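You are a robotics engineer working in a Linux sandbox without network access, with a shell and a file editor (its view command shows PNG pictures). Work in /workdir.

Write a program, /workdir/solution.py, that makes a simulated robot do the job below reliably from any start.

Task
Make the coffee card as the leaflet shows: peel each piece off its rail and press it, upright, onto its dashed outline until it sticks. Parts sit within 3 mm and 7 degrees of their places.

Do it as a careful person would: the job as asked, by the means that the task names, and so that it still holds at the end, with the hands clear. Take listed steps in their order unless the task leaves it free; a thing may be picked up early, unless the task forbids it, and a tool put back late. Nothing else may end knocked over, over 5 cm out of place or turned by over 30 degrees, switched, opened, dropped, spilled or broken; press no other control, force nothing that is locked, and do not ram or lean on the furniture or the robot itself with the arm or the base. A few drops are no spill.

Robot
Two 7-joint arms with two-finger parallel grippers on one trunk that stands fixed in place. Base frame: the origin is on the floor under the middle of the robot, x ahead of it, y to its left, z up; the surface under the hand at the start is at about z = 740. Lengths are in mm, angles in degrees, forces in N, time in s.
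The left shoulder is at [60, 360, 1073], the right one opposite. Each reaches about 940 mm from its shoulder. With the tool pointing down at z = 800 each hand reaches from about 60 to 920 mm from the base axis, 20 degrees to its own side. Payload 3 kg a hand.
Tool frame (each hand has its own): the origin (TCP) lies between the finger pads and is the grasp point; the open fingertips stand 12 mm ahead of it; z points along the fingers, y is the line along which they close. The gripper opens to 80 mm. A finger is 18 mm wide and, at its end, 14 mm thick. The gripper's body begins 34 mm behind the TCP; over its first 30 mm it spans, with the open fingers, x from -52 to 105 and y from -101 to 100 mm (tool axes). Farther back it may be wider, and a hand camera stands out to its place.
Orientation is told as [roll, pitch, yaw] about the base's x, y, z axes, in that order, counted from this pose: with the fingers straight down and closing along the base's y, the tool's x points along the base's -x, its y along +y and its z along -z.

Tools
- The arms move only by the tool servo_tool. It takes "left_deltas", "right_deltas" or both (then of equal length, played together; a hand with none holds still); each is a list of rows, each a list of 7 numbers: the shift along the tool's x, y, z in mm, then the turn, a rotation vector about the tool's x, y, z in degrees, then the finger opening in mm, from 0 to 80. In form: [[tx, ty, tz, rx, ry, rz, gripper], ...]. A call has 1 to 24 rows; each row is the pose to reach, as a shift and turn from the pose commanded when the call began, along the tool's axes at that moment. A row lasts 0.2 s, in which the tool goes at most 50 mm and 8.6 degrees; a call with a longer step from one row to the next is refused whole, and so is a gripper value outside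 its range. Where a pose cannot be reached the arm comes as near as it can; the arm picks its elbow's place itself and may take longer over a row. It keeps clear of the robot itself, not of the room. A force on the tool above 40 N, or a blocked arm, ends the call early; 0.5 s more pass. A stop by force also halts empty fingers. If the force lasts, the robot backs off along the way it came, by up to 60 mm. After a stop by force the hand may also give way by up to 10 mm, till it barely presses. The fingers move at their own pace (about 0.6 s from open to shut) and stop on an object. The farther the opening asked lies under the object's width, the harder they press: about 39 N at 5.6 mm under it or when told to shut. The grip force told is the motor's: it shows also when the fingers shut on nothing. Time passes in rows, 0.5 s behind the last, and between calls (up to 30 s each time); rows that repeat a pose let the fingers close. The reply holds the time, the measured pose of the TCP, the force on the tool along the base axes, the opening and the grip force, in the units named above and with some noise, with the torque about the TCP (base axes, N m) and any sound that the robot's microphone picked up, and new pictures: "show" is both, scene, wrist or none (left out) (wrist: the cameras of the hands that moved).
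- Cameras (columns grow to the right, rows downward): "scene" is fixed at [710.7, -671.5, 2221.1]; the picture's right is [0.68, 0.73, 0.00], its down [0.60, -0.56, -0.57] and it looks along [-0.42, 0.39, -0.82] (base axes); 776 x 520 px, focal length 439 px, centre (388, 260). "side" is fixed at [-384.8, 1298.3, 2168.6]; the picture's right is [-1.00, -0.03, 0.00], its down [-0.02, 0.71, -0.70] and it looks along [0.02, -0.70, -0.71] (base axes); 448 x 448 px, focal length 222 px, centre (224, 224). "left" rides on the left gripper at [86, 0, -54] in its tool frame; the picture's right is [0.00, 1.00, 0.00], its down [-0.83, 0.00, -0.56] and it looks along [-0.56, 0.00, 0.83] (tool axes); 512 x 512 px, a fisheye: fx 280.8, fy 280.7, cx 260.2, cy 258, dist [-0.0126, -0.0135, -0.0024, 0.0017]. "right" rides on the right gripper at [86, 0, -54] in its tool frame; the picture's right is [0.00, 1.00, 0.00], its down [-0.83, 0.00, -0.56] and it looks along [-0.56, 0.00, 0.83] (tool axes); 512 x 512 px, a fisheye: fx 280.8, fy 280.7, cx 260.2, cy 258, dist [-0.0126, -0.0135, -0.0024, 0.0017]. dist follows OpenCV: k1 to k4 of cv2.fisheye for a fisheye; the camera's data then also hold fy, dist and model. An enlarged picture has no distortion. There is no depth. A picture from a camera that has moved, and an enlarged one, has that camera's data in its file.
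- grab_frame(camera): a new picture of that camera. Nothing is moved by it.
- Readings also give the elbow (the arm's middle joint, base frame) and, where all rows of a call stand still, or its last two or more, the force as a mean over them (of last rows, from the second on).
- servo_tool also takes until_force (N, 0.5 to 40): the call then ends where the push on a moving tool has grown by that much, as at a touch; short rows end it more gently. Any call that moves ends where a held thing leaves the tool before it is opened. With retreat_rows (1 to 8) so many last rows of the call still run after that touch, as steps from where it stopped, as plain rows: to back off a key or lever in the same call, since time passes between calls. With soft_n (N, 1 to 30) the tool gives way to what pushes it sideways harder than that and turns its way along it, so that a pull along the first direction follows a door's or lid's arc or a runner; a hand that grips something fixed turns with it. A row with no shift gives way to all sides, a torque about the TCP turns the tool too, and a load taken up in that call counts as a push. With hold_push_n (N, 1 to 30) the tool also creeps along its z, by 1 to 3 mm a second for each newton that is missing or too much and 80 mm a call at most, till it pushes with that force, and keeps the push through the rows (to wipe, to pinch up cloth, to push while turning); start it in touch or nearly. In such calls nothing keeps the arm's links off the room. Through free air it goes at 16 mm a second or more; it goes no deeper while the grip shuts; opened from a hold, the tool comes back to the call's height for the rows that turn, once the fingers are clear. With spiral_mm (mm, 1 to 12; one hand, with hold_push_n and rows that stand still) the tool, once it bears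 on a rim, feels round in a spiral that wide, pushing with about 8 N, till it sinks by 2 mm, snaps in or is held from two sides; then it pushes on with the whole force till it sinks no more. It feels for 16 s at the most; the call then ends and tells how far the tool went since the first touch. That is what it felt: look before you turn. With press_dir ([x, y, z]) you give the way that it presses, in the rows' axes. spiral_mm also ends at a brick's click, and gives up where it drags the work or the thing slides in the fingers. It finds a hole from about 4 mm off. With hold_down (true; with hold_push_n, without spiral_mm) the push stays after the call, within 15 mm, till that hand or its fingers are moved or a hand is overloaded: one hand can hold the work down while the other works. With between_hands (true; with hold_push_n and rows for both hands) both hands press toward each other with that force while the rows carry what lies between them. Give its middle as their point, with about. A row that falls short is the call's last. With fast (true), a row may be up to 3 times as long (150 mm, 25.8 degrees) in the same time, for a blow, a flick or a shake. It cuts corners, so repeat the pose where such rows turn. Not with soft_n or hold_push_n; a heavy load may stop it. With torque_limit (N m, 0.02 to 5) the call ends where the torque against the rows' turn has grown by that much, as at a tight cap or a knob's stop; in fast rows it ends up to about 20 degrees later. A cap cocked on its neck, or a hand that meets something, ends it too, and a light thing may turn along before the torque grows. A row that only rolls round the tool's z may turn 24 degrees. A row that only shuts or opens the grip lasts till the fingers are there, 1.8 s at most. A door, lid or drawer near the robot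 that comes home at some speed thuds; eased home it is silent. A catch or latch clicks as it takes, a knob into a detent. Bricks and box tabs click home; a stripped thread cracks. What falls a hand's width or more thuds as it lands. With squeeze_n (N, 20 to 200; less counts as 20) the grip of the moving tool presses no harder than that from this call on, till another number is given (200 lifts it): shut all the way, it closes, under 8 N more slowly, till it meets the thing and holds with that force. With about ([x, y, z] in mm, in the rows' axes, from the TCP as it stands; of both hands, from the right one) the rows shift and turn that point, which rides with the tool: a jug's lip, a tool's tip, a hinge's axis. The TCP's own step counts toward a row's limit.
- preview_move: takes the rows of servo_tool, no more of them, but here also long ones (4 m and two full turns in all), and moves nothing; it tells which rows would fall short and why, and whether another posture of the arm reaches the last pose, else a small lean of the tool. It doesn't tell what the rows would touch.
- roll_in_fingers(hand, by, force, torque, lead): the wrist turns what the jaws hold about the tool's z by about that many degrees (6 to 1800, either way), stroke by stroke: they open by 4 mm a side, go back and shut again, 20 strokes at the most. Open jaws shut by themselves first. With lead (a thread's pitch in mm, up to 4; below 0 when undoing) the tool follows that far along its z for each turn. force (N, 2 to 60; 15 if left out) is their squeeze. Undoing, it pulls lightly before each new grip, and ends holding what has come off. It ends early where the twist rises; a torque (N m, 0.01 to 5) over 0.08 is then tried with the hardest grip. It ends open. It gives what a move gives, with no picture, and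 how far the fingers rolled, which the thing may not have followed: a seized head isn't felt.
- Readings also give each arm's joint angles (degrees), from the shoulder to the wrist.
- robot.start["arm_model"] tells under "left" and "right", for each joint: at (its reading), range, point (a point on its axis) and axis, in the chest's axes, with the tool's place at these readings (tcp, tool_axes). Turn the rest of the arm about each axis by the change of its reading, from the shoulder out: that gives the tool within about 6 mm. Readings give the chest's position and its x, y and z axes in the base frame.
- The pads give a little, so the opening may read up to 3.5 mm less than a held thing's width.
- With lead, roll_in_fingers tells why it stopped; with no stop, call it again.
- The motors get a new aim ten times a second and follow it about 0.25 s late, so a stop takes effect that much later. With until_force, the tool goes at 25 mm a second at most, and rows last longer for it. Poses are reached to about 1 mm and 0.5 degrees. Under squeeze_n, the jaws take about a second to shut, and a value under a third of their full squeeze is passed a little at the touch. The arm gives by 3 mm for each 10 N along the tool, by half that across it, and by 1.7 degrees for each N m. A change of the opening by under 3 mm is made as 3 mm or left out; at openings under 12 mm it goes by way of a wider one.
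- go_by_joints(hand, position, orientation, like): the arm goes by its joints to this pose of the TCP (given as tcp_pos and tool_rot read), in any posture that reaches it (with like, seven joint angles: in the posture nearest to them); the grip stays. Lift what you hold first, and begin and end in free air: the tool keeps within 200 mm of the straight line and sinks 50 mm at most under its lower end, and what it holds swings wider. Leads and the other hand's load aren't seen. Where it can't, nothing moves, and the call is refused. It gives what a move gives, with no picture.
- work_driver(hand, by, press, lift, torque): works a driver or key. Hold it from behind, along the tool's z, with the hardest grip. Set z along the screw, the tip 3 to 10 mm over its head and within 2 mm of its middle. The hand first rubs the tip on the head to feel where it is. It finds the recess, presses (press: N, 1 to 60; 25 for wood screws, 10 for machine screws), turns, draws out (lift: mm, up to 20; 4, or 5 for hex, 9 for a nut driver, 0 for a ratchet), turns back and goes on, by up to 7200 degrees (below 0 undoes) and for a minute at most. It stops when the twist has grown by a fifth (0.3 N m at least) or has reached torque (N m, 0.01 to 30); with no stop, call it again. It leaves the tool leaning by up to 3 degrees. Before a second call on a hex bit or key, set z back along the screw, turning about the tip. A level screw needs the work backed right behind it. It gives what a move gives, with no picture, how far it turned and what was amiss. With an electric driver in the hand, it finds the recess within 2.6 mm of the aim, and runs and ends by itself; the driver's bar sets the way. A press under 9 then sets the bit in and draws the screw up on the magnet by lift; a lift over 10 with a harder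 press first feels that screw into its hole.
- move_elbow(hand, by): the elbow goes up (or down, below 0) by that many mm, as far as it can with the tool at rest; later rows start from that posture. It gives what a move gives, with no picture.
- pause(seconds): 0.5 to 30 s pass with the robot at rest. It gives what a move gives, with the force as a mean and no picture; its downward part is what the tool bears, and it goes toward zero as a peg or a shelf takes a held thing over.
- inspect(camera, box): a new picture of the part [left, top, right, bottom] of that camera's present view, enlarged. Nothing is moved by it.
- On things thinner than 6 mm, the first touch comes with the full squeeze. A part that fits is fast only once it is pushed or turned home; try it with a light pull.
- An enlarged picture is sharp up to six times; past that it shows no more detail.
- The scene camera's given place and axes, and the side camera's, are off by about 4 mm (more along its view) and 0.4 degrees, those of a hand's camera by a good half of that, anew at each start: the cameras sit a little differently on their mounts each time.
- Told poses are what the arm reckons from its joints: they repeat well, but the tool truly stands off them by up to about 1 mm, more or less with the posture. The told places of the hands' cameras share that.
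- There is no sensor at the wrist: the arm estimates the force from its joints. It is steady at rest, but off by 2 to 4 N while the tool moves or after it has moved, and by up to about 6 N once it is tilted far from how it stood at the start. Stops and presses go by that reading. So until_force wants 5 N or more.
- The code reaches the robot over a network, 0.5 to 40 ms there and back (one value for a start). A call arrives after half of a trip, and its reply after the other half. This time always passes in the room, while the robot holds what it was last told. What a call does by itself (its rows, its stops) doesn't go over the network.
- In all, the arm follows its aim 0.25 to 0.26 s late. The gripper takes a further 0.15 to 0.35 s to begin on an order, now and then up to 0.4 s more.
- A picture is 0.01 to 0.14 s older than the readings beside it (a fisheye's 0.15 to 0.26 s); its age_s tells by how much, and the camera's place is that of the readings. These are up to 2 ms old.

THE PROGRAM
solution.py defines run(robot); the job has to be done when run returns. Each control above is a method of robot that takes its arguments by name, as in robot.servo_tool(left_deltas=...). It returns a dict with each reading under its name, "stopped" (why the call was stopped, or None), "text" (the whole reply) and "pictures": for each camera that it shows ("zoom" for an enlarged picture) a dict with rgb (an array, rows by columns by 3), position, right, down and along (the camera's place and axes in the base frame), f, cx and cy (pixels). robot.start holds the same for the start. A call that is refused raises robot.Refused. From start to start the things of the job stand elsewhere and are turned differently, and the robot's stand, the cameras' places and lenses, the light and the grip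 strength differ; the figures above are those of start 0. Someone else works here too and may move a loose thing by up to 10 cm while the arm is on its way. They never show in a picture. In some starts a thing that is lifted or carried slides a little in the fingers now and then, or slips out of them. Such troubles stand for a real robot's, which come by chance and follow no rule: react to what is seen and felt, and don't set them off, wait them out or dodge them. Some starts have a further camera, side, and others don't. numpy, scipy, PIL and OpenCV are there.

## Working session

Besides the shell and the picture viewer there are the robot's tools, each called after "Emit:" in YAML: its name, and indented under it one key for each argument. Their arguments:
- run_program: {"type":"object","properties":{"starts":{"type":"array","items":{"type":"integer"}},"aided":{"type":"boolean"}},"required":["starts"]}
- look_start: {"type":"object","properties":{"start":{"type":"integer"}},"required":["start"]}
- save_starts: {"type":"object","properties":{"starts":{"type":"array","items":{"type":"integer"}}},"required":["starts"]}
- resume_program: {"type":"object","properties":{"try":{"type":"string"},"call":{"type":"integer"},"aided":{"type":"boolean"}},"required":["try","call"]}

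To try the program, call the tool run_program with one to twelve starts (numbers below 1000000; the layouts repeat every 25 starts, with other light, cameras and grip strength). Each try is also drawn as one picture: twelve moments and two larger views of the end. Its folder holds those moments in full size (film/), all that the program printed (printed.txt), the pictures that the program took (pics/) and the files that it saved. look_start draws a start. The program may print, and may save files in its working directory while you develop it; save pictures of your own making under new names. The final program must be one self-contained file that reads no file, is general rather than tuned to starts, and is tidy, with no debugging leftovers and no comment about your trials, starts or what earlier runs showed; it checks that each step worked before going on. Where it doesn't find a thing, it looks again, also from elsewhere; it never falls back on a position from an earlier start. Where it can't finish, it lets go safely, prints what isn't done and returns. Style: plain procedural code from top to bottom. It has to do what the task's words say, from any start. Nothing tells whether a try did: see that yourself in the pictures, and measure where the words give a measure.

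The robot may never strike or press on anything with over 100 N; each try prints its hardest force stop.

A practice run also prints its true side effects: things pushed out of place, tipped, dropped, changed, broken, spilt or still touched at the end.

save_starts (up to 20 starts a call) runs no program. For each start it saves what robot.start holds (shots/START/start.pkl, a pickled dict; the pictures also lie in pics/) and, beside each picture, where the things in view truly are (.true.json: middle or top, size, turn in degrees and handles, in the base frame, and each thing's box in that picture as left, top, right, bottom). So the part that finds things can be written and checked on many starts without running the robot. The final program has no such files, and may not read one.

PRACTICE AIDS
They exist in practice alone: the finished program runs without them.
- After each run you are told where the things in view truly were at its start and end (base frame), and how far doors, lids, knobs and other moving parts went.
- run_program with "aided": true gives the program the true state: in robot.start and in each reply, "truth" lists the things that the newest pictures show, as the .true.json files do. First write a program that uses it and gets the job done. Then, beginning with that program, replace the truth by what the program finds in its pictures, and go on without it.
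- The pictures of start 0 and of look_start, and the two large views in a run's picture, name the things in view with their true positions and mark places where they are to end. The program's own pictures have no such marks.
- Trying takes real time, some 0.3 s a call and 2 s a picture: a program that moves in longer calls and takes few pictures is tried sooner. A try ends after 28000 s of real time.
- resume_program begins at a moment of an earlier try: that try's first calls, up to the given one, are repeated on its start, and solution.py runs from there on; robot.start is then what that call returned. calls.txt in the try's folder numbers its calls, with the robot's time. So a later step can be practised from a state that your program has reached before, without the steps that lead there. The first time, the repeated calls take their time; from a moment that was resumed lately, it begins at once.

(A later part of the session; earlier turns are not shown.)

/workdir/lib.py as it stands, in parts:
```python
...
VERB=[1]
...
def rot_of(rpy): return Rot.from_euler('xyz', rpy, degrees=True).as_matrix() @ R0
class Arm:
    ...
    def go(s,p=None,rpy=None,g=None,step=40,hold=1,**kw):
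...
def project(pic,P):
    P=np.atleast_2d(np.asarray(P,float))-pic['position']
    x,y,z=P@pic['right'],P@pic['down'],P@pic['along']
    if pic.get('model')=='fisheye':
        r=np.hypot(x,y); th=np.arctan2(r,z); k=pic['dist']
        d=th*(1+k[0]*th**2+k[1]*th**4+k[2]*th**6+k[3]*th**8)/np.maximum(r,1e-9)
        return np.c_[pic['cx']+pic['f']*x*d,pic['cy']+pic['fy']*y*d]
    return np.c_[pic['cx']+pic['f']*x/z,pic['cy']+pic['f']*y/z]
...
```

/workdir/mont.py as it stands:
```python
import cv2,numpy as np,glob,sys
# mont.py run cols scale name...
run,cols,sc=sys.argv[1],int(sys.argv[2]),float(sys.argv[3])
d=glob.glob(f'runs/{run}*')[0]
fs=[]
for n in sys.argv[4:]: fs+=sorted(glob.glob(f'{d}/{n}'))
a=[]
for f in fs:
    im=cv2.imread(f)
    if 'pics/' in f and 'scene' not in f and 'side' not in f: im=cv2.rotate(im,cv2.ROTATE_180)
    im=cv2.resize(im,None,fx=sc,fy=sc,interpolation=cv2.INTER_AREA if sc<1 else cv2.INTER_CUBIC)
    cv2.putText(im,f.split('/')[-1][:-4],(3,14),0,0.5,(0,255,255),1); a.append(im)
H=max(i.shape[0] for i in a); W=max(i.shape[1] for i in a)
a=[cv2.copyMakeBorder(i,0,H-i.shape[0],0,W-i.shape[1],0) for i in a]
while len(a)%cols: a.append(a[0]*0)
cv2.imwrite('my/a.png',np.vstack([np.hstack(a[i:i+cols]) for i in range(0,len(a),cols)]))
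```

Emit:
run_program:
  starts: [0]
  aided: true

```text
start 0: the program ran to its end; ended at 138 s after 110 calls; force stops 0; side effects: none; picture: runs/011_start0/film.png
truly, at the start (base frame, mm): tan ribbed panel middle [680.0, 285.0, 760.0], turned -90.0 degrees; white lower panel middle [585.0, 285.0, 760.0], turned -90.0 degrees; red cup cutout middle [595.0, -165.0, 761.0], turned -90.0 degrees; steam cutout middle [680.0, -166.0, 761.0], turned -90.0 degrees; teal cup cutout middle [595.0, -220.0, 761.0], turned -90.0 degrees; steam cutout middle [680.0, -221.0, 761.0], turned -90.0 degrees; yellow cup cutout middle [595.0, -110.0, 761.0], turned -90.0 degrees; steam cutout middle [680.0, -111.0, 761.0], turned -90.0 degrees; oval coffee label middle [770.0, 330.0, 761.0], turned -90.0 degrees; pink greeting banner middle [770.0, 240.0, 761.0], turned -90.0 degrees; large brown card middle [680.0, 60.0, 751.0], turned -90.0 degrees; green project board middle [680.0, 60.0, 749.0], turned -90.0 degrees
truly, at the end (base frame, mm): tan ribbed panel middle [680.0, 284.0, 760.0], turned -90.0 degrees; white lower panel middle [652.0, 53.0, 753.0], turned -90.0 degrees; red cup cutout middle [595.0, -166.0, 761.0], turned -90.0 degrees; steam cutout middle [680.0, -167.0, 761.0], turned -90.0 degrees; teal cup cutout middle [595.0, -221.0, 761.0], turned -90.0 degrees; steam cutout middle [680.0, -222.0, 761.0], turned -90.0 degrees; yellow cup cutout middle [595.0, -111.0, 761.0], turned -90.0 degrees; steam cutout middle [680.0, -112.0, 761.0], turned -90.0 degrees; oval coffee label middle [770.0, 329.0, 761.0], turned -90.0 degrees; pink greeting banner middle [770.0, 239.0, 761.0], turned -90.0 degrees; green project board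 middle [680.0, 59.0, 749.0], turned -90.0 degrees; large brown card middle [680.0, 58.0, 751.0], turned -90.0 degrees; coffee card leaflet middle [971.0, 118.0, 873.0], turned -91.0 degrees
   T white lower panel [651.0, 58.0, 753.0] -90.0 0 [752.0, 754.0] {}
--- shear none [651.0, 58.0, 753.0] 764.6 2.7:-1.1 2.7:-0.9 4.1:-0.4 4.9:0.2 5.8:0.3 6.7:0.1
   T white lower panel [651.0, 63.0, 753.0] -90.0 0 [752.0, 754.0] {}
   T large brown card [680.0, 61.0, 751.0] -90.0 0 [751.0, 752.0] {}
l [651.0, 60.0, 765.9] -> [650.7, 60.0, 766.3] [0.0, -0.1, -90.1] F [-0.2, -0.1, 2.0] gap 0.0 29.0 
--- shear 0.6 [651.0, 63.0, 753.0] 764.5 3.1:0.8 3.6:1.3 3.6:3.1 3.6:4.9 3.8:6.8 3.8:6.9 3.9:8.4 9.1:0.7
   T white lower panel [651.0, 54.0, 753.0] -90.0 0 [752.0, 754.0] {}
   T large brown card [680.0, 60.0, 751.0] -90.0 0 [751.0, 752.0] {}
l [651.0, 60.0, 765.0] -> [650.5, 59.5, 766.1] [0.0, -0.1, -90.1] F [-1.4, 0.0, 4.6] gap 0.0 28.7 
--- shear 1.5 [651.0, 54.0, 753.0] 764.4 2.5:0.6 3.2:1.3 3.6:1.9 3.9:4.8 3.9:4.6 7.1:0.2
   T white lower panel [651.0, 59.0, 753.0] -90.0 0 [752.0, 754.0] {}
   T large brown card [680.0, 61.0, 751.0] -90.0 0 [751.0, 752.0] {}
l [651.0, 60.0, 763.5] -> [651.1, 59.9, 766.2] [0.0, -0.1, -90.1] F [-3.0, 1.1, 6.9] gap 0.0 29.7 
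--- shear 3 [651.0, 59.0, 753.0] 764.6 3.0:0.1 3.0:2.9 3.1:4.1 3.1:7.0 3.1:6.8 3.2:9.4 3.3:9.3 7.8:3.9
   T white lower panel [651.0, 54.0, 753.0] -90.0 0 [752.0, 754.0] {}
   T large brown card [680.0, 59.0, 751.0] -90.0 0 [751.0, 752.0] {}
l [651.0, 60.0, 760.5] -> [650.9, 60.1, 766.0] [0.0, -0.1, -90.1] F [-6.0, 2.8, 10.8] gap 0.0 29.2 
--- shear 6 [651.0, 54.0, 753.0] 764.5 1.8:-2.0 2.8:-0.6 4.3:-0.8 4.9:-0.2 5.6:-0.3 6.3:-0.7
   T white lower panel [651.0, 58.0, 753.0] -90.0 0 [752.0, 754.0] {}
   T large brown card [680.0, 60.0, 751.0] -90.0 0 [751.0, 752.0] {}
l [651.0, 60.0, 754.5] -> [651.2, 59.8, 766.1] [0.1, -0.1, -90.1] F [-10.7, 6.4, 22.8] gap 0.0 29.2 
--- shear 12 [652.0, 58.0, 753.0] 764.5 2.4:0.4 2.9:2.9 2.9:4.0 2.9:5.2 3.0:6.5 3.0:7.8 7.3:4.3
   T white lower panel [652.0, 53.0, 753.0] -90.0 0 [752.0, 754.0] {}
   T large brown card [680.0, 58.0, 751.0] -90.0 0 [751.0, 752.0] {}
```

```bash
cd /workdir; head -c 700 runs/011*/printed.txt
```

```text
   T white lower panel [651.0, 58.0, 753.0] -90.0 0 [752.0, 754.0] {}
--- shear none [651.0, 58.0, 753.0] 764.6 2.7:-1.1 2.7:-0.9 4.1:-0.4 4.9:0.2 5.8:0.3 6.7:0.1
   T white lower panel [651.0, 63.0, 753.0] -90.0 0 [752.0, 754.0] {}
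   T large brown card [680.0, 61.0, 751.0] -90.0 0 [751.0, 752.0] {}
l [651.0, 60.0, 765.9] -> [650.7, 60.0, 766.3] [0.0, -0.1, -90.1] F [-0.2, -0.1, 2.0] gap 0.0 29.0 
--- shear 0.6 [651.0, 63.0, 753.0] 764.5 3.1:0.8 3.6:1.3 3.6:3.1 3.6:4.9 3.8:6.8 3.8:6.9 3.9:8.4 9.1:0.7
   T white lower panel [651.0, 54.0, 753.0] -90.0 0 [752.0, 754.0] {}
   T large brown card [680.0, 60.0, 751.0] -90.0 0 [751.0, 752.0] {}
l [651.0, 60.0, 765.0] -> [650.5, 59.5, 766.1] [0.0, -
```

```bash
cd /workdir; cat >> lib.py <<'EOF'
def zoombox(robot,cam,pic,pts):
    uv=project(pic,pts); lo=uv.min(0); hi=uv.max(0); c=(lo+hi)/2; h=max((hi-lo).max()/2,43)
    box=[int(np.clip(v,0,512)) for v in (c[0]-h,c[1]-h,c[0]+h,c[1]+h)]
    return robot.inspect(camera=cam,box=box)
def nadir(A,P,h,size,yaw):
    R=rot_of([0,0,yaw]); p=np.array(P,float)+[0,0,h]-R@[86,0,-54]
    r=A.go(p,[0,0,yaw],show='wrist'); pic=r['pictures'][A.hand]
    pts=[np.array(P)+[a*size[0],b*size[1],0] for a in (-1,1) for b in (-1,1)]
    return zoombox(A.robot,A.hand,pic,pts)
EOF
cat > body.py <<'EOF'
def run(robot):
    L=Arm(robot,'left'); Rr=Arm(robot,'right'); VERB[0]=0
    for A in (L,Rr):
        r=A.go([450,300 if A is L else -330,900],show='wrist'); pic=r['pictures'][A.hand]
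        for s in (-1,1):
            zoombox(robot,A.hand,pic,[A.p+A.R@[a,s*b,c] for a in (-11,11) for b in (37,57) for c in (-8,14)])
    for P,h,sz in (([595,-165,762],100,(20,20)),([595,-110,762],100,(20,20)),([680,-165,762],100,(20,20)),([760,-165,762],100,(10,10))):
        nadir(Rr,P,h,sz,90)
    Rr.go([480,-330,900])
    for P,h,sz in (([770,330,762],100,(30,30)),([770,240,762],100,(35,35)),([680,285,761],200,(90,90)),([585,285,761],200,(90,90)),([680,60,752],200,(100,100)),
                   ([590,350,761],100,(22,22)),([675,222,761],100,(22,22)),([692,305,761],100,(35,35))):
        nadir(L,P,h,sz,-90)
EOF
cat lib.py body.py > solution.py
```

```text
(no output)
```

Emit:
run_program:
  starts: [0]

```text
start 0: the program ran to its end; ended at 29 s after 31 calls; force stops 0; side effects: none; picture: runs/012_start0/film.png
truly, at the start (base frame, mm): tan ribbed panel middle [680.0, 285.0, 760.0], turned -90.0 degrees; white lower panel middle [585.0, 285.0, 760.0], turned -90.0 degrees; red cup cutout middle [595.0, -165.0, 761.0], turned -90.0 degrees; steam cutout middle [680.0, -166.0, 761.0], turned -90.0 degrees; teal cup cutout middle [595.0, -220.0, 761.0], turned -90.0 degrees; steam cutout middle [680.0, -221.0, 761.0], turned -90.0 degrees; yellow cup cutout middle [595.0, -110.0, 761.0], turned -90.0 degrees; steam cutout middle [680.0, -111.0, 761.0], turned -90.0 degrees; oval coffee label middle [770.0, 330.0, 761.0], turned -90.0 degrees; pink greeting banner middle [770.0, 240.0, 761.0], turned -90.0 degrees; large brown card middle [680.0, 60.0, 751.0], turned -90.0 degrees; green project board middle [680.0, 60.0, 749.0], turned -90.0 degrees
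truly, at the end (base frame, mm): tan ribbed panel middle [680.0, 285.0, 760.0], turned -90.0 degrees; white lower panel middle [585.0, 285.0, 760.0], turned -90.0 degrees; red cup cutout middle [595.0, -165.0, 761.0], turned -90.0 degrees; steam cutout middle [680.0, -166.0, 761.0], turned -90.0 degrees; small heart cutout middle [760.0, -165.0, 761.0], turned -90.0 degrees; teal cup cutout middle [595.0, -220.0, 761.0], turned -90.0 degrees; steam cutout middle [680.0, -221.0, 761.0], turned -90.0 degrees; small heart cutout middle [760.0, -220.0, 761.0], turned -90.0 degrees; yellow cup cutout middle [595.0, -110.0, 761.0], turned -90.0 degrees; steam cutout middle [680.0, -111.0, 761.0], turned -90.0 degrees; small heart cutout middle [760.0, -110.0, 761.0], turned -90.0 degrees; oval coffee label middle [770.0, 330.0, 761.0], turned -90.0 degrees; pink greeting banner middle [770.0, 240.0, 761.0], turned -90.0 degrees; green project board middle [680.0, 60.0, 749.0], turned -90.0 degrees; large brown card middle [680.0, 60.0, 751.0], turned -90.0 degrees; coffee card leaflet middle [971.0, 118.0, 873.0], turned -91.0 degrees
```

```bash
cd /workdir; python3 mont.py 012 4 0.75 'pics/*zoom.png'
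```

```text
(no output)
```

View /workdir/my/a.png

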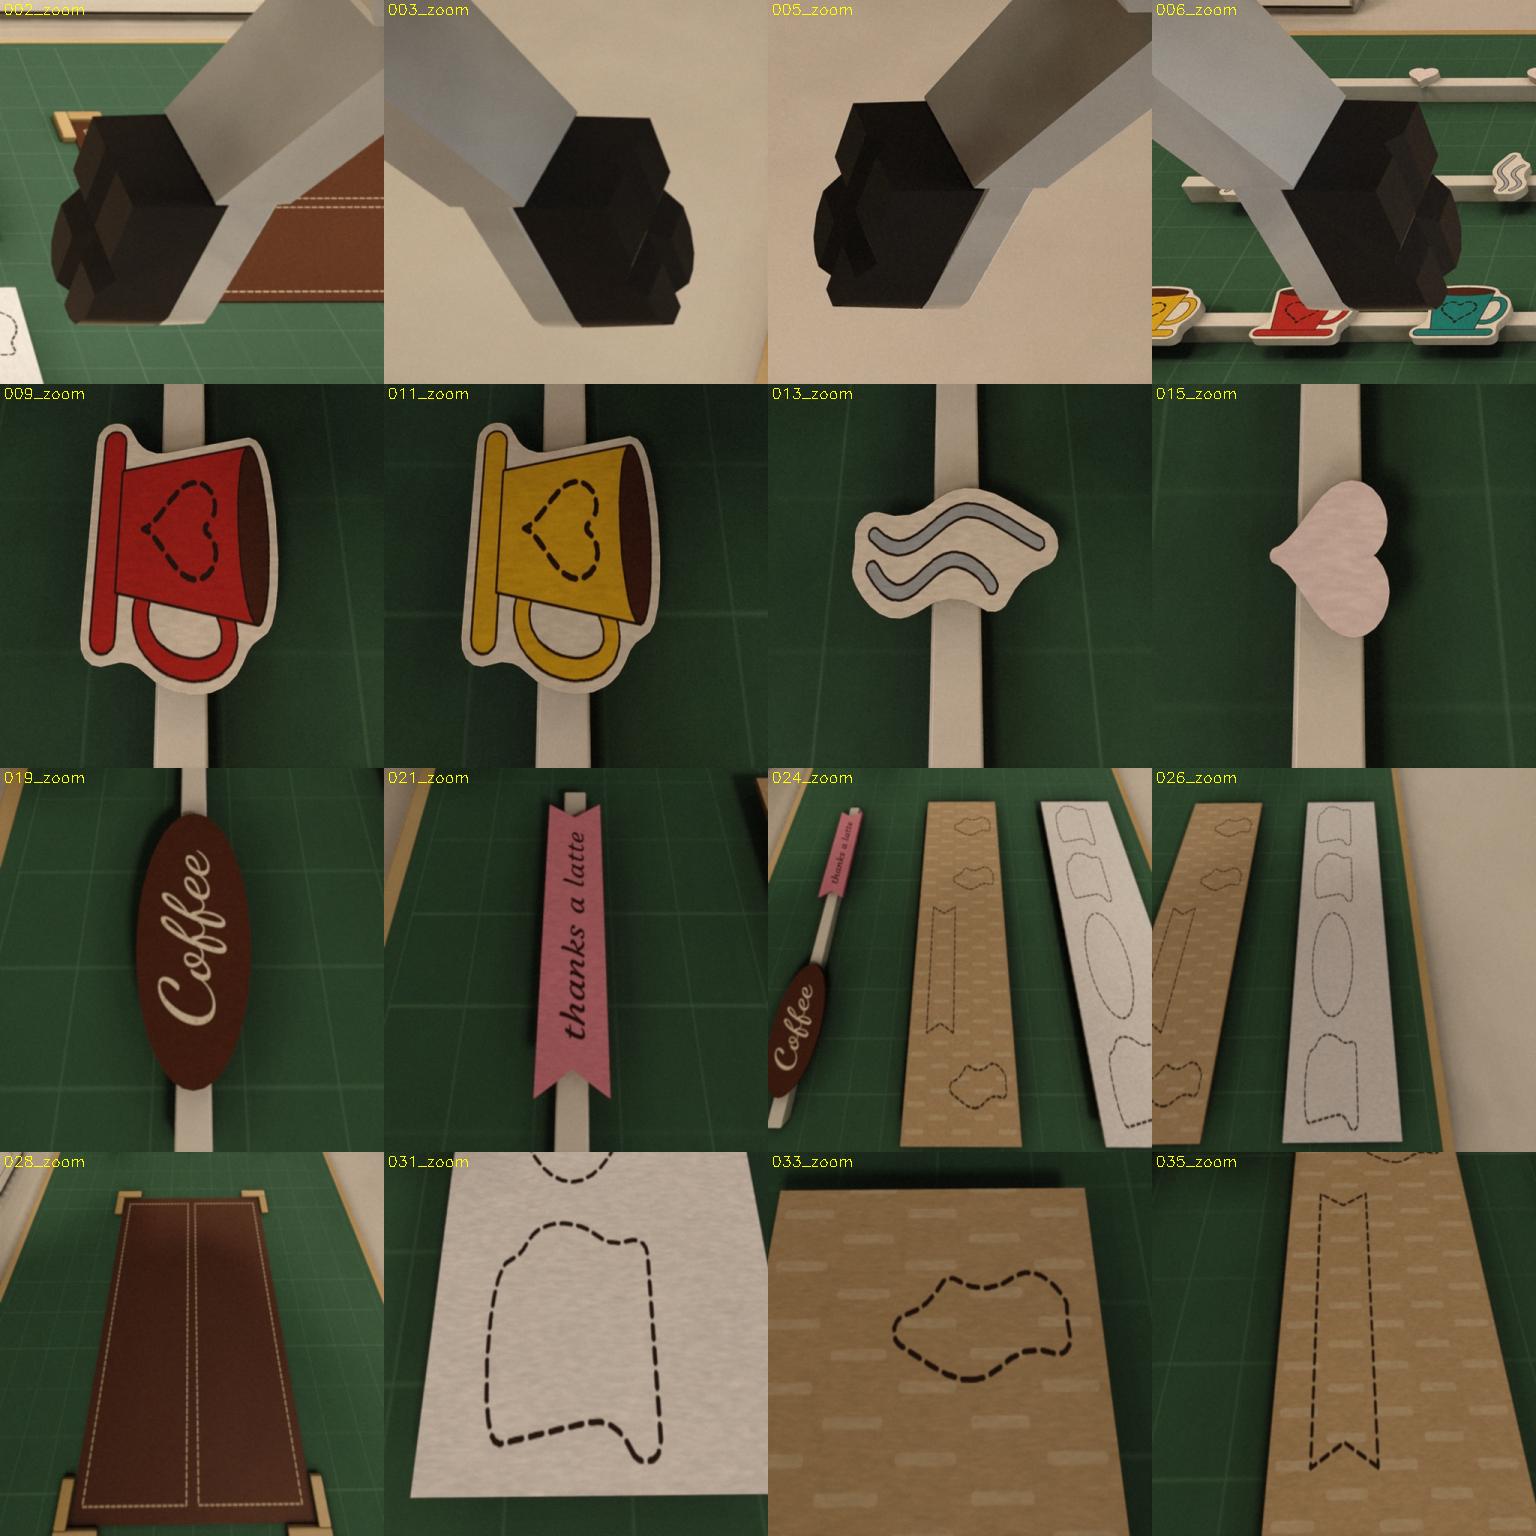

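```bash
cd /workdir; cat > dev.py <<'EOF'
import json,glob,cv2,numpy as np
from lib import project
def load(run,n):
    d=glob.glob(f'runs/{run}*')[0]
    f=glob.glob(f'{d}/pics/{n:03d}_*.png')[0]
    p=json.load(open(f[:-4]+'.json'))
    for k in ('position','right','down','along','dist'):
        if k in p: p[k]=np.array(p[k])
    p['rgb']=cv2.imread(f)[:,:,::-1].copy(); return p
def rect(pic,c,half,s):
    u=np.arange(-half[0]*s,half[0]*s+1)/s; v=-np.arange(-half[1]*s,half[1]*s+1)/s
    U,V=np.meshgrid(u,v)
    P=np.stack([c[0]+V,c[1]-U,c[2]+0*U],-1).reshape(-1,3)
    uv=project(pic,P).astype('float32').reshape(*U.shape,2)
    return cv2.remap(pic['rgb'],uv[...,0],uv[...,1],cv2.INTER_CUBIC)
def grid(im,half,s,step=5):
    im=im.copy()
    for a in range(-half[0]//step*step,half[0]+1,step):
        x=int((a+half[0])*s); cv2.line(im,(x,0),(x,8),(0,255,255)); cv2.putText(im,str(a),(x-8,20),0,0.35,(0,255,255))
    for a in range(-half[1]//step*step,half[1]+1,step):
        y=int((half[1]-a)*s); cv2.line(im,(0,y),(8,y),(0,255,255)); cv2.putText(im,str(a),(10,y+4),0,0.35,(0,255,255))
    return im
def sheet(ims,W=1500,name='my/a.png'):
    rows=[];cur=[];w=0
    for i in ims:
        if w+i.shape[1]>W and cur: rows.append(cur);cur=[];w=0
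        cur.append(i);w+=i.shape[1]+2
    rows.append(cur); H=sum(max(i.shape[0] for i in r)+2 for r in rows)
    out=np.zeros((H,max(sum(i.shape[1]+2 for i in r) for r in rows),3),'uint8');y=0
    for r in rows:
        x=0
        for i in r: out[y:y+i.shape[0],x:x+i.shape[1]]=i; x+=i.shape[1]+2
        y+=max(i.shape[0] for i in r)+2
    cv2.imwrite(name,out[:,:,::-1])
EOF
python3 - <<'EOF'
from dev import *
ims=[]
for n,c,h,s in ((9,[595,-165,762],(20,20),12),(13,[680,-165,762],(12,20),12),(15,[760,-165,762],(10,10),24),(33,[675,222,761],(12,20),12),(19,[770,330,762],(30,18),10),(21,[770,240,762],(35,12),10),(24,[680,285,761],(90,32),4),(26,[585,285,761],(90,32),4),(28,[680,60,752],(100,72),4),(31,[590,350,761],(22,22),12)):
    ims.append(grid(rect(load('012',n),c,h,s),h,s,5 if s>5 else 10))
sheet(ims)
EOF
```

```text
(no output)
```

View /workdir/my/a.png

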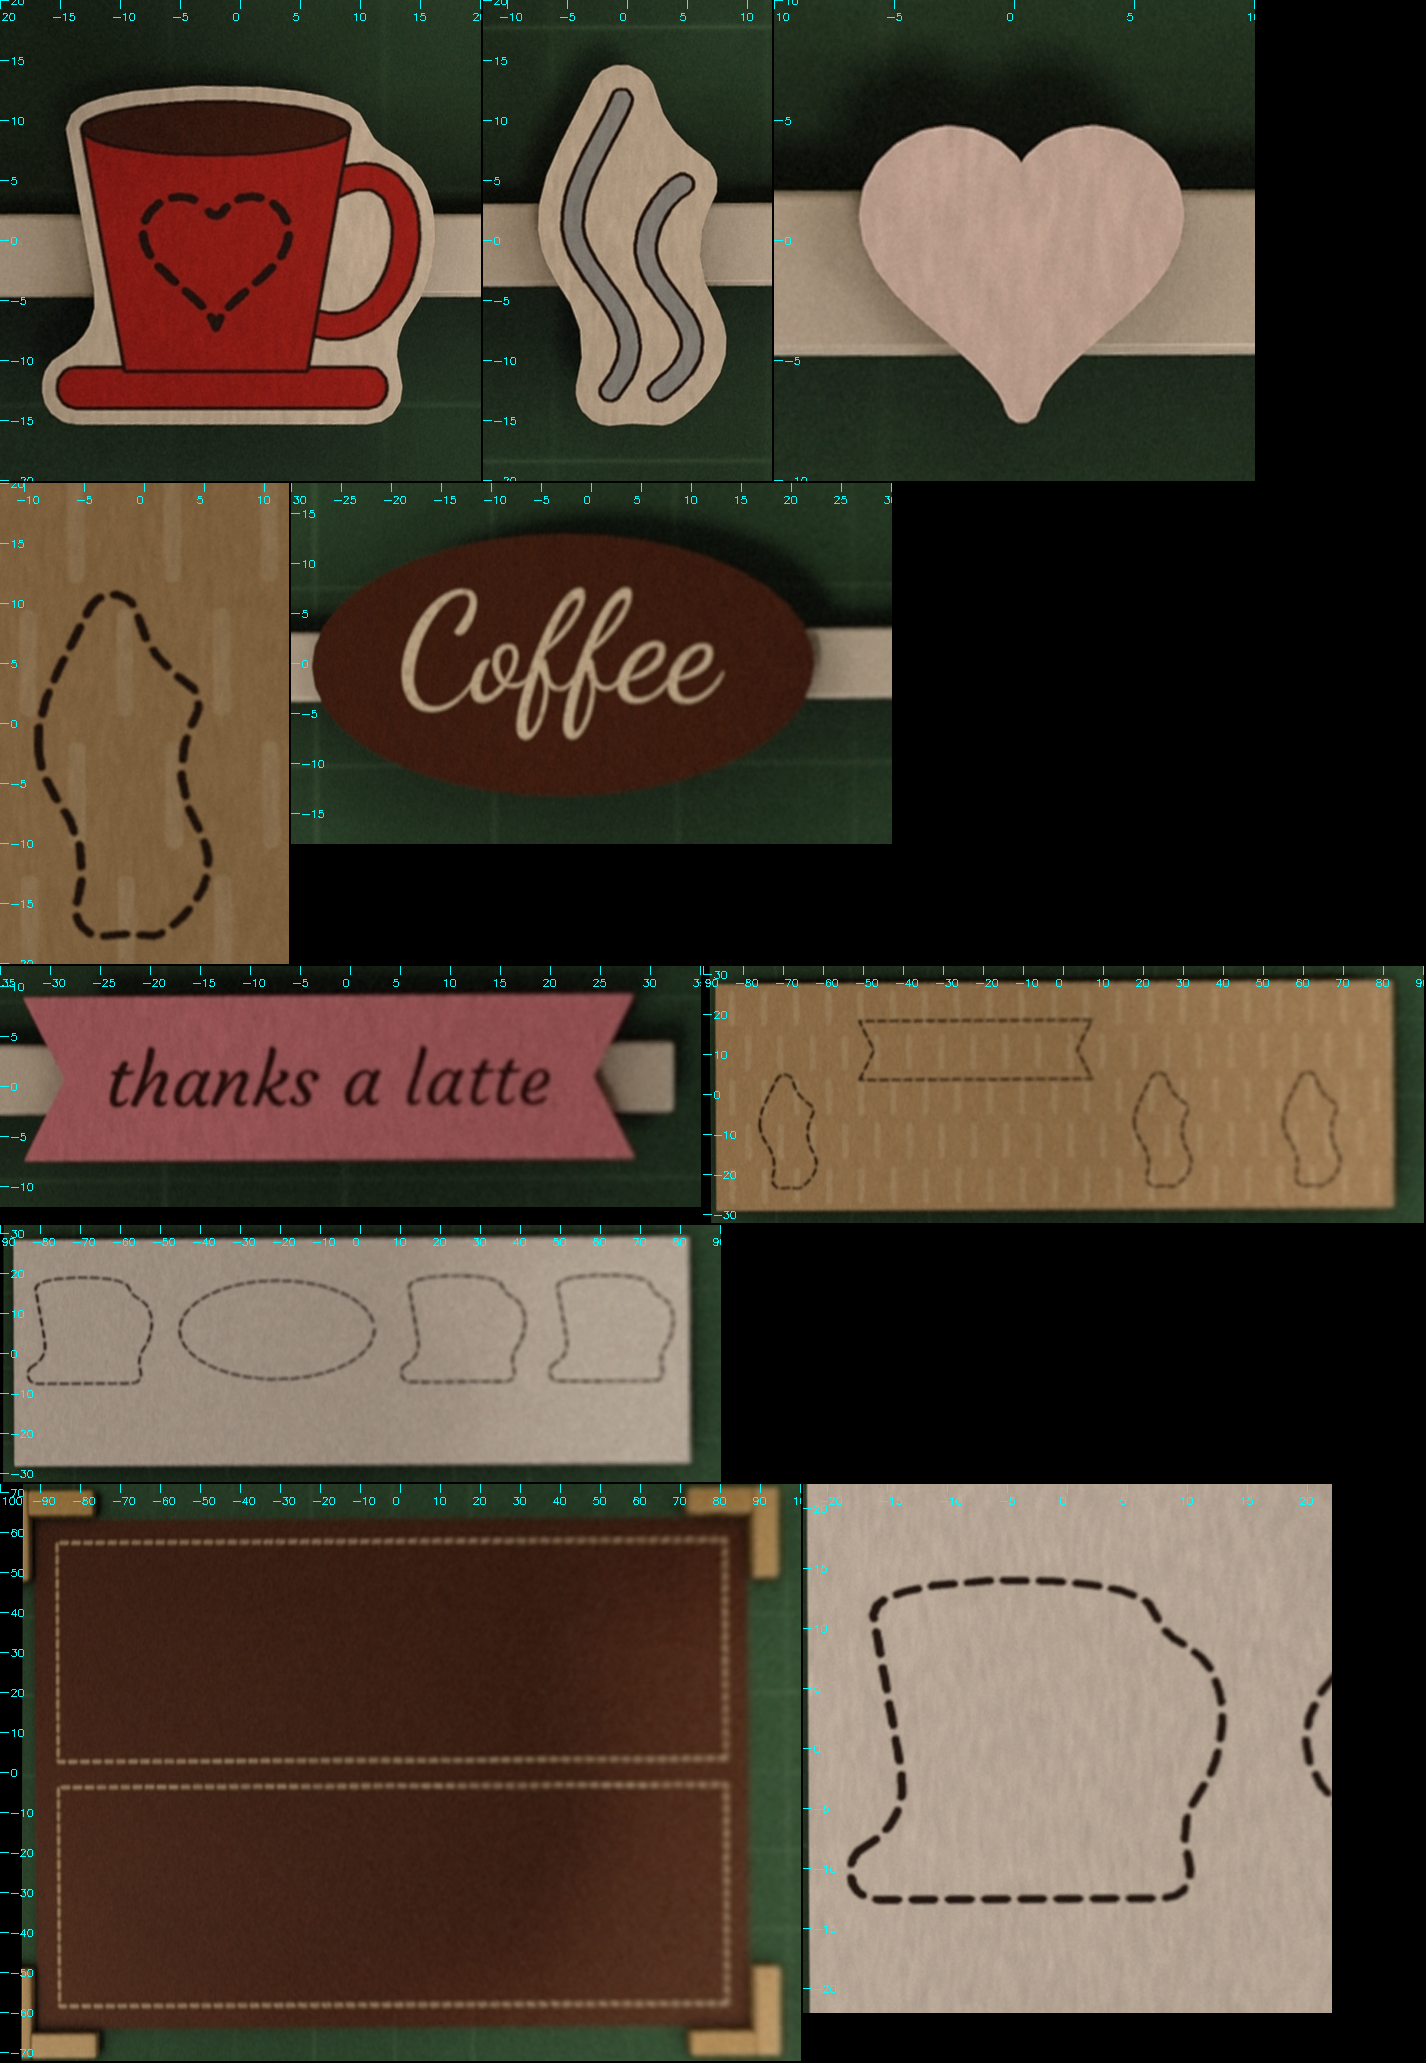

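```bash
cd /workdir; cat > body.py <<'EOF'
def run(robot):
    L=Arm(robot,'left'); Rr=Arm(robot,'right'); VERB[0]=0
    def pv(A,p,R):
        d=A.R.T@(np.array(p)-A.p); w=Rot.from_matrix(A.R.T@R).as_rotvec(degrees=True)
        return robot.preview_move(**{A.hand+'_deltas':[[*map(float,d),*map(float,w),40.0]]})
    Rr.go([450,-500,950],[0,0,90]); L.go([600,200,850],[0,0,-90])
    r=pv(L,[760,60,771],rot_of([0,0,-90])); print(r)
    r=pv(L,[810,-10,771],rot_of([0,0,-90])); print(r)
    for ang in (10,30,45):
      for yaw,lean in ((-90,0),(0,0),(0,8),(0,16),(-90,10),(-90,20)):
        lo,hi=700,900
        for i in range(7):
            m=(lo+hi)/2
            p=[60+m*np.cos(np.radians(ang)),360-m*np.sin(np.radians(ang)),765]
            t=pv(L,p,rot_of([0,-lean,yaw]))['text']
            if 'short' in t and 'no row' not in t.lower() and 'none' not in t.lower(): hi=m
            else: lo=m
        print(ang,yaw,lean,lo)
EOF
cat lib.py body.py > solution.py
cat > shapes_dev.py <<'EOF'
from dev import *
from scipy.ndimage import map_coordinates, gaussian_filter, gaussian_filter1d
def dense(P,step=0.25):
    P=np.vstack([P,P[:1]]); d=np.r_[0,np.cumsum(np.hypot(*np.diff(P,axis=0).T))]
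    t=np.linspace(0,d[-1],int(d[-1]/step),endpoint=False)
    return np.c_[np.interp(t,d,P[:,0]),np.interp(t,d,P[:,1])]
def normals(P):
    T=np.roll(P,-1,0)-np.roll(P,1,0); T/=np.hypot(*T.T)[:,None]; return np.c_[T[:,1],-T[:,0]]
def px(pts,half,s): return np.c_[np.array(pts)[:,0]/s-half[0],half[1]-np.array(pts)[:,1]/s]
res={}; ims=[]
spec={'cup':(9,[595,-165,762],(20,20),12,0,[(60,423),(47,413),(42,388),(48,364),(66,352),(84,342),(94,320),(92,285),(80,213),(66,128),(72,112),(95,100),(150,89),(215,86),(280,89),(340,101),(362,113),(376,140),(405,156),(424,180),(434,215),(433,255),(421,290),(403,325),(397,355),(402,385),(398,412),(380,424),(220,424)]),
 'steam':(13,[680,-165,762],(12,20),12,483,[(605,425),(585,417),(576,400),(580,365),(577,335),(565,310),(546,280),(538,235),(541,200),(555,160),(575,120),(596,80),(610,68),(622,65),(645,74),(654,90),(662,115),(685,145),(710,162),(717,180),(712,210),(702,235),(702,270),(714,295),(724,325),(725,360),(712,392),(690,414),(665,425),(635,423)]),
 'heart':(15,[760,-165,762],(10,10),24,774,[(1021,422),(1008,416),(998,395),(965,356),(910,310),(875,268),(859,215),(868,175),(895,142),(948,125),(990,135),(1021,160),(1052,135),(1094,125),(1147,142),(1174,175),(1184,215),(1168,268),(1133,310),(1078,356),(1044,395),(1034,416)])}
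for k,(n,c,h,s,x0,pts) in spec.items():
    S=30; im=rect(load('012',n),c,h,S); g=gaussian_filter(np.log(im.astype(float)+8),(2,2,0))
    P=dense(px(np.array(pts)-[x0,0],h,s))[::-1]
    for it in range(3):
        N=normals(gaussian_filter1d(P,2,axis=0,mode='wrap')); t=np.linspace(-.35,.35,15)
        Q=P[:,None]+N[:,None]*t[None,:,None]
        f=lambda Q:np.stack([map_coordinates(g[...,ch],[(h[1]-Q[...,1])*S,(Q[...,0]+h[0])*S],order=1) for ch in range(3)],-1)
        d=np.linalg.norm(f(Q+N[:,None]*.06)-f(Q-N[:,None]*.06),axis=-1)
        off=t[d.argmax(1)]*(d.max(1)>0.12)
        P=dense(gaussian_filter1d(P+N*off[:,None],1,axis=0,mode='wrap'))
    lo,hi=P.min(0),P.max(0); print(k,hi-lo,(lo+hi)/2)
    for p in P: cv2.circle(im,(int((p[0]+h[0])*S),int((h[1]-p[1])*S)),1,(0,255,255),-1)
    ims.append(cv2.resize(im,None,fx=.45,fy=.45,interpolation=cv2.INTER_AREA)); res[k]=(P,(lo+hi)/2)
sheet(ims); import pickle; pickle.dump(res,open('my/shapes.pkl','wb'))
EOF
python3 shapes_dev.py
```

```text
cup [32.72135084 28.29651695] [-0.17768316 -1.23682011]
steam [15.67782968 30.08908165] [ 0.39421633 -0.39819439]
heart [13.50283516 12.3975626 ] [ 0.28373775 -1.38531789]
```

Emit:
run_program:
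  starts: [0]

```text
start 0: the program ran to its end; ended at 11 s after 130 calls; force stops 0; side effects: none; picture: runs/013_start0/film.png
truly, at the start (base frame, mm): tan ribbed panel middle [680.0, 285.0, 760.0], turned -90.0 degrees; white lower panel middle [585.0, 285.0, 760.0], turned -90.0 degrees; red cup cutout middle [595.0, -165.0, 761.0], turned -90.0 degrees; steam cutout middle [680.0, -166.0, 761.0], turned -90.0 degrees; teal cup cutout middle [595.0, -220.0, 761.0], turned -90.0 degrees; steam cutout middle [680.0, -221.0, 761.0], turned -90.0 degrees; yellow cup cutout middle [595.0, -110.0, 761.0], turned -90.0 degrees; steam cutout middle [680.0, -111.0, 761.0], turned -90.0 degrees; oval coffee label middle [770.0, 330.0, 761.0], turned -90.0 degrees; pink greeting banner middle [770.0, 240.0, 761.0], turned -90.0 degrees; large brown card middle [680.0, 60.0, 751.0], turned -90.0 degrees; green project board middle [680.0, 60.0, 749.0], turned -90.0 degrees
truly, at the end (base frame, mm): tan ribbed panel middle [680.0, 285.0, 760.0], turned -90.0 degrees; white lower panel middle [585.0, 285.0, 760.0], turned -90.0 degrees; red cup cutout middle [595.0, -165.0, 761.0], turned -90.0 degrees; steam cutout middle [680.0, -166.0, 761.0], turned -90.0 degrees; teal cup cutout middle [595.0, -220.0, 761.0], turned -90.0 degrees; steam cutout middle [680.0, -221.0, 761.0], turned -90.0 degrees; small heart cutout middle [760.0, -220.0, 761.0], turned -90.0 degrees; yellow cup cutout middle [595.0, -110.0, 761.0], turned -90.0 degrees; steam cutout middle [680.0, -111.0, 761.0], turned -90.0 degrees; oval coffee label middle [770.0, 330.0, 761.0], turned -90.0 degrees; pink greeting banner middle [770.0, 240.0, 761.0], turned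 -90.0 degrees; green project board middle [680.0, 60.0, 749.0], turned -90.0 degrees; large brown card middle [680.0, 60.0, 751.0], turned -90.0 degrees; coffee card leaflet middle [971.0, 118.0, 873.0], turned -91.0 degrees; stamped yellow t-shirt middle [532.0, -880.0, 742.0], its own corners (two of the hem, then the upper outer ends) [[300.0, -713.0, 742.0], [300.0, -1046.0, 742.0], [646.0, -1132.0, 743.0], [646.0, -627.0, 743.0]], the middle of its top edge [734.0, -880.0, 742.0], 100% lying open
{'stopped': None, 'text': 'every row is in reach', 'every row is in reach': '', 'pictures': {}}
{'stopped': None, 'text': 'left hand would fall short: row 1 (row 1: the arm is stretched; short by 37.0 mm and 0.0 degrees; no clear posture reaches the last pose from here)', 'left hand would fall short': 'row 1 (row 1: the arm is stretched; short by 37.0 mm and 0.0 degrees; no clear posture reaches the last pose from here)', 'pictures': {}}
10 -90 0 803.125
10 0 0 801.5625
10 0 8 828.125
10 0 16 850.0
10 -90 10 807.8125
10 -90 20 809.375
30 -90 0 803.125
30 0 0 803.125
30 0 8 825.0
30 0 16 843.75
30 -90 10 817.1875
30 -90 20 831.25
45 -90 0 803.125
45 0 0 803.125
45 0 8 820.3125
45 0 16 837.5
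45 -90 10 825.0
45 -90 20 843.75
```

View /workdir/my/a.png

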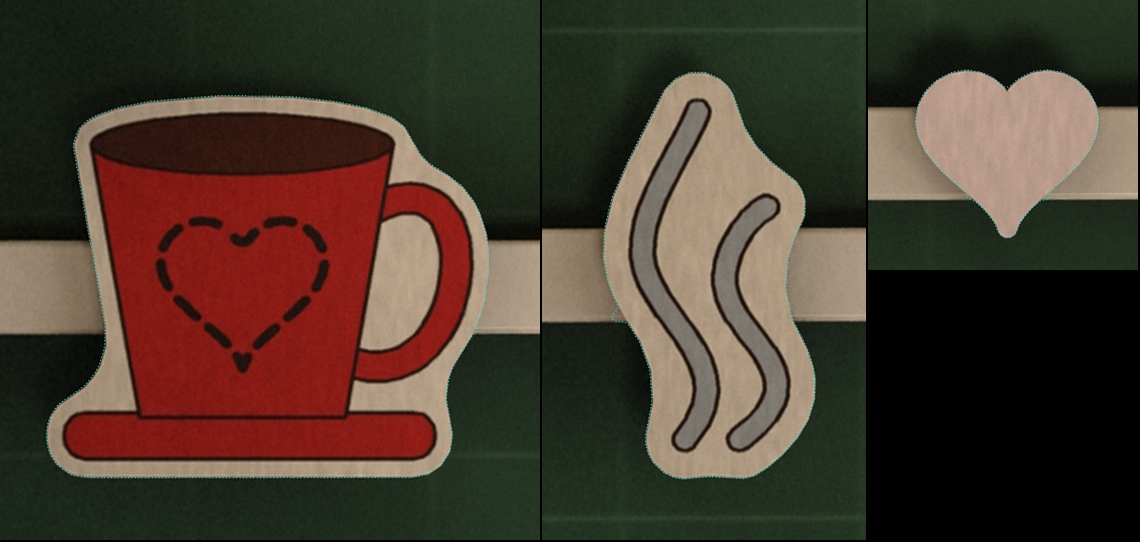

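```bash
cd /workdir; python3 - <<'EOF'
from dev import *
import pickle
from lib import rot_of
ims=[]
for n,tcp in ((2,None),(3,None),(5,None),(6,None)):
    p=load('012',n)
    side=-1 if n in (2,5) else 1
    Rc=np.c_[p['right'],p['down'],p['along']]
    c=p['position']+[86,side*47,-57]
    ims.append(grid(rect(p,c,(22,30),12),(22,30),12))
    print(p['position'],p['along'])
sheet([cv2.resize(i,None,fx=.7,fy=.7) for i in ims],W=1600)
d=pickle.load(open('shots/3/start.pkl','rb'))
for h in ('left','right'):
    p=d['pictures'][h]; R=rot_of(d[h+'_tool_rot'])
    print(R.T@(p['position']-d[h+'_tcp_pos']),R.T@p['along'],R.T@p['right'],p['f'],p['cx'],p['cy'],p['dist'])
EOF
```

```text
[363.7 299.6 954.3] [ 0.563   0.0016 -0.8265]
[363.7 299.5 954.4] [ 0.563   0.0017 -0.8265]
[ 364.2 -330.   955.5] [ 0.5616  0.002  -0.8274]
[ 364.2 -329.9  955.6] [ 0.5616  0.0019 -0.8274]
[ 8.49002198e+01 -5.18213171e-02 -5.44000000e+01] [-5.61600017e-01 -4.80177172e-04  8.27400000e-01] [2.54668588e-04 1.00000197e+00 8.00000000e-04] 280.8 260.2 258.0 [-0.0126 -0.0135 -0.0024  0.0017]
[ 85.8  -0.3 -55.1] [-5.611e-01  3.000e-04  8.277e-01] [1.2e-03 1.0e+00 4.0e-04] 280.8 260.2 258.0 [-0.0126 -0.0135 -0.0024  0.0017]
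```

View /workdir/my/a.png

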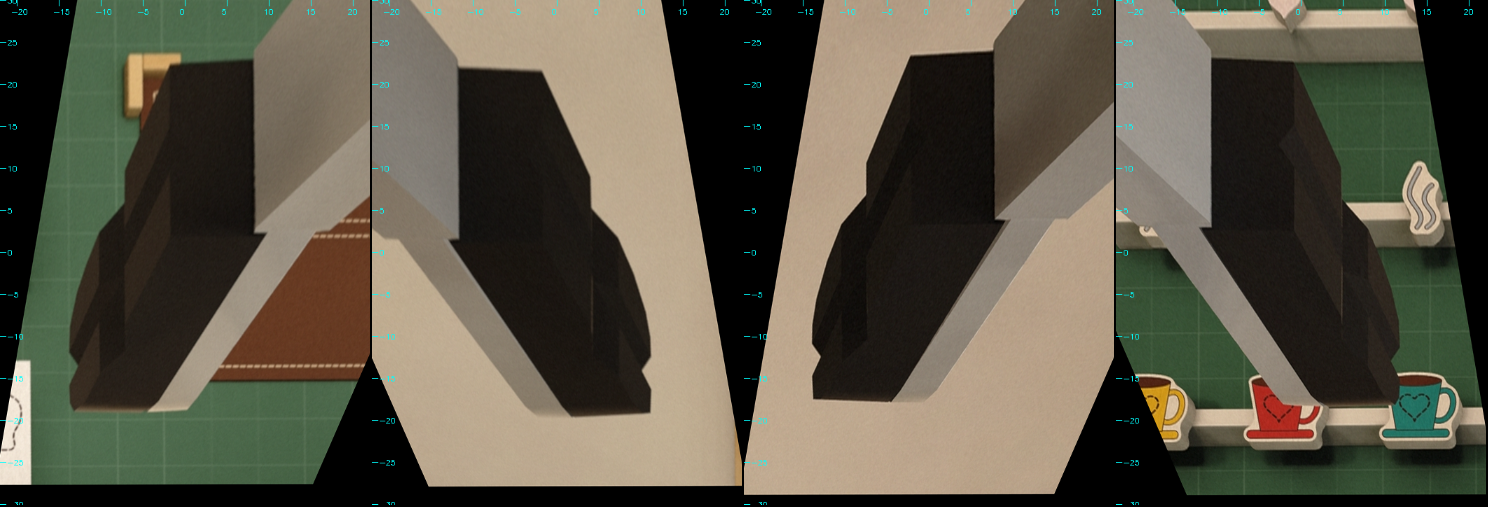

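Emit:
save_starts:
  starts: [25,26,27,28,29,30,31,32,33,34,35,36,37,38,39,40,41,42,43,44]

```text
shots/25: start.pkl, pics/000_scene.true.json, pics/000_right.true.json, pics/000_left.true.json, pics/000_side.true.json
shots/26: start.pkl, pics/000_scene.true.json, pics/000_right.true.json, pics/000_left.true.json, pics/000_side.true.json
shots/27: start.pkl, pics/000_scene.true.json, pics/000_right.true.json, pics/000_left.true.json, pics/000_side.true.json
shots/28: start.pkl, pics/000_scene.true.json, pics/000_right.true.json, pics/000_left.true.json, pics/000_side.true.json
shots/29: start.pkl, pics/000_scene.true.json, pics/000_right.true.json, pics/000_left.true.json, pics/000_side.true.json
shots/30: start.pkl, pics/000_scene.true.json, pics/000_right.true.json, pics/000_left.true.json, pics/000_side.true.json
shots/31: start.pkl, pics/000_scene.true.json, pics/000_right.true.json, pics/000_left.true.json, pics/000_side.true.json
shots/32: start.pkl, pics/000_scene.true.json, pics/000_right.true.json, pics/000_left.true.json, pics/000_side.true.json
shots/33: start.pkl, pics/000_scene.true.json, pics/000_right.true.json, pics/000_left.true.json, pics/000_side.true.json
shots/34: start.pkl, pics/000_scene.true.json, pics/000_right.true.json, pics/000_left.true.json, pics/000_side.true.json
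shots/35: start.pkl, pics/000_scene.true.json, pics/000_right.true.json, pics/000_left.true.json, pics/000_side.true.json
shots/36: start.pkl, pics/000_scene.true.json, pics/000_right.true.json, pics/000_left.true.json, pics/000_side.true.json
shots/37: start.pkl, pics/000_scene.true.json, pics/000_right.true.json, pics/000_left.true.json, pics/000_side.true.json
shots/38: start.pkl, pics/000_scene.true.json, pics/000_right.true.json, pics/000_left.true.json, pics/000_side.true.json
shots/39: start.pkl, pics/000_scene.true.json, pics/000_right.true.json, pics/000_left.true.json, pics/000_side.true.json
shots/40: start.pkl, pics/000_scene.true.json, pics/000_right.true.json, pics/000_left.true.json, pics/000_side.true.json
shots/41: start.pkl, pics/000_scene.true.json, pics/000_right.true.json, pics/000_left.true.json, pics/000_side.true.json
shots/42: start.pkl, pics/000_scene.true.json, pics/000_right.true.json, pics/000_left.true.json, pics/000_side.true.json
shots/43: start.pkl, pics/000_scene.true.json, pics/000_right.true.json, pics/000_left.true.json, pics/000_side.true.json
shots/44: start.pkl, pics/000_scene.true.json, pics/000_right.true.json, pics/000_left.true.json, pics/000_side.true.json
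```

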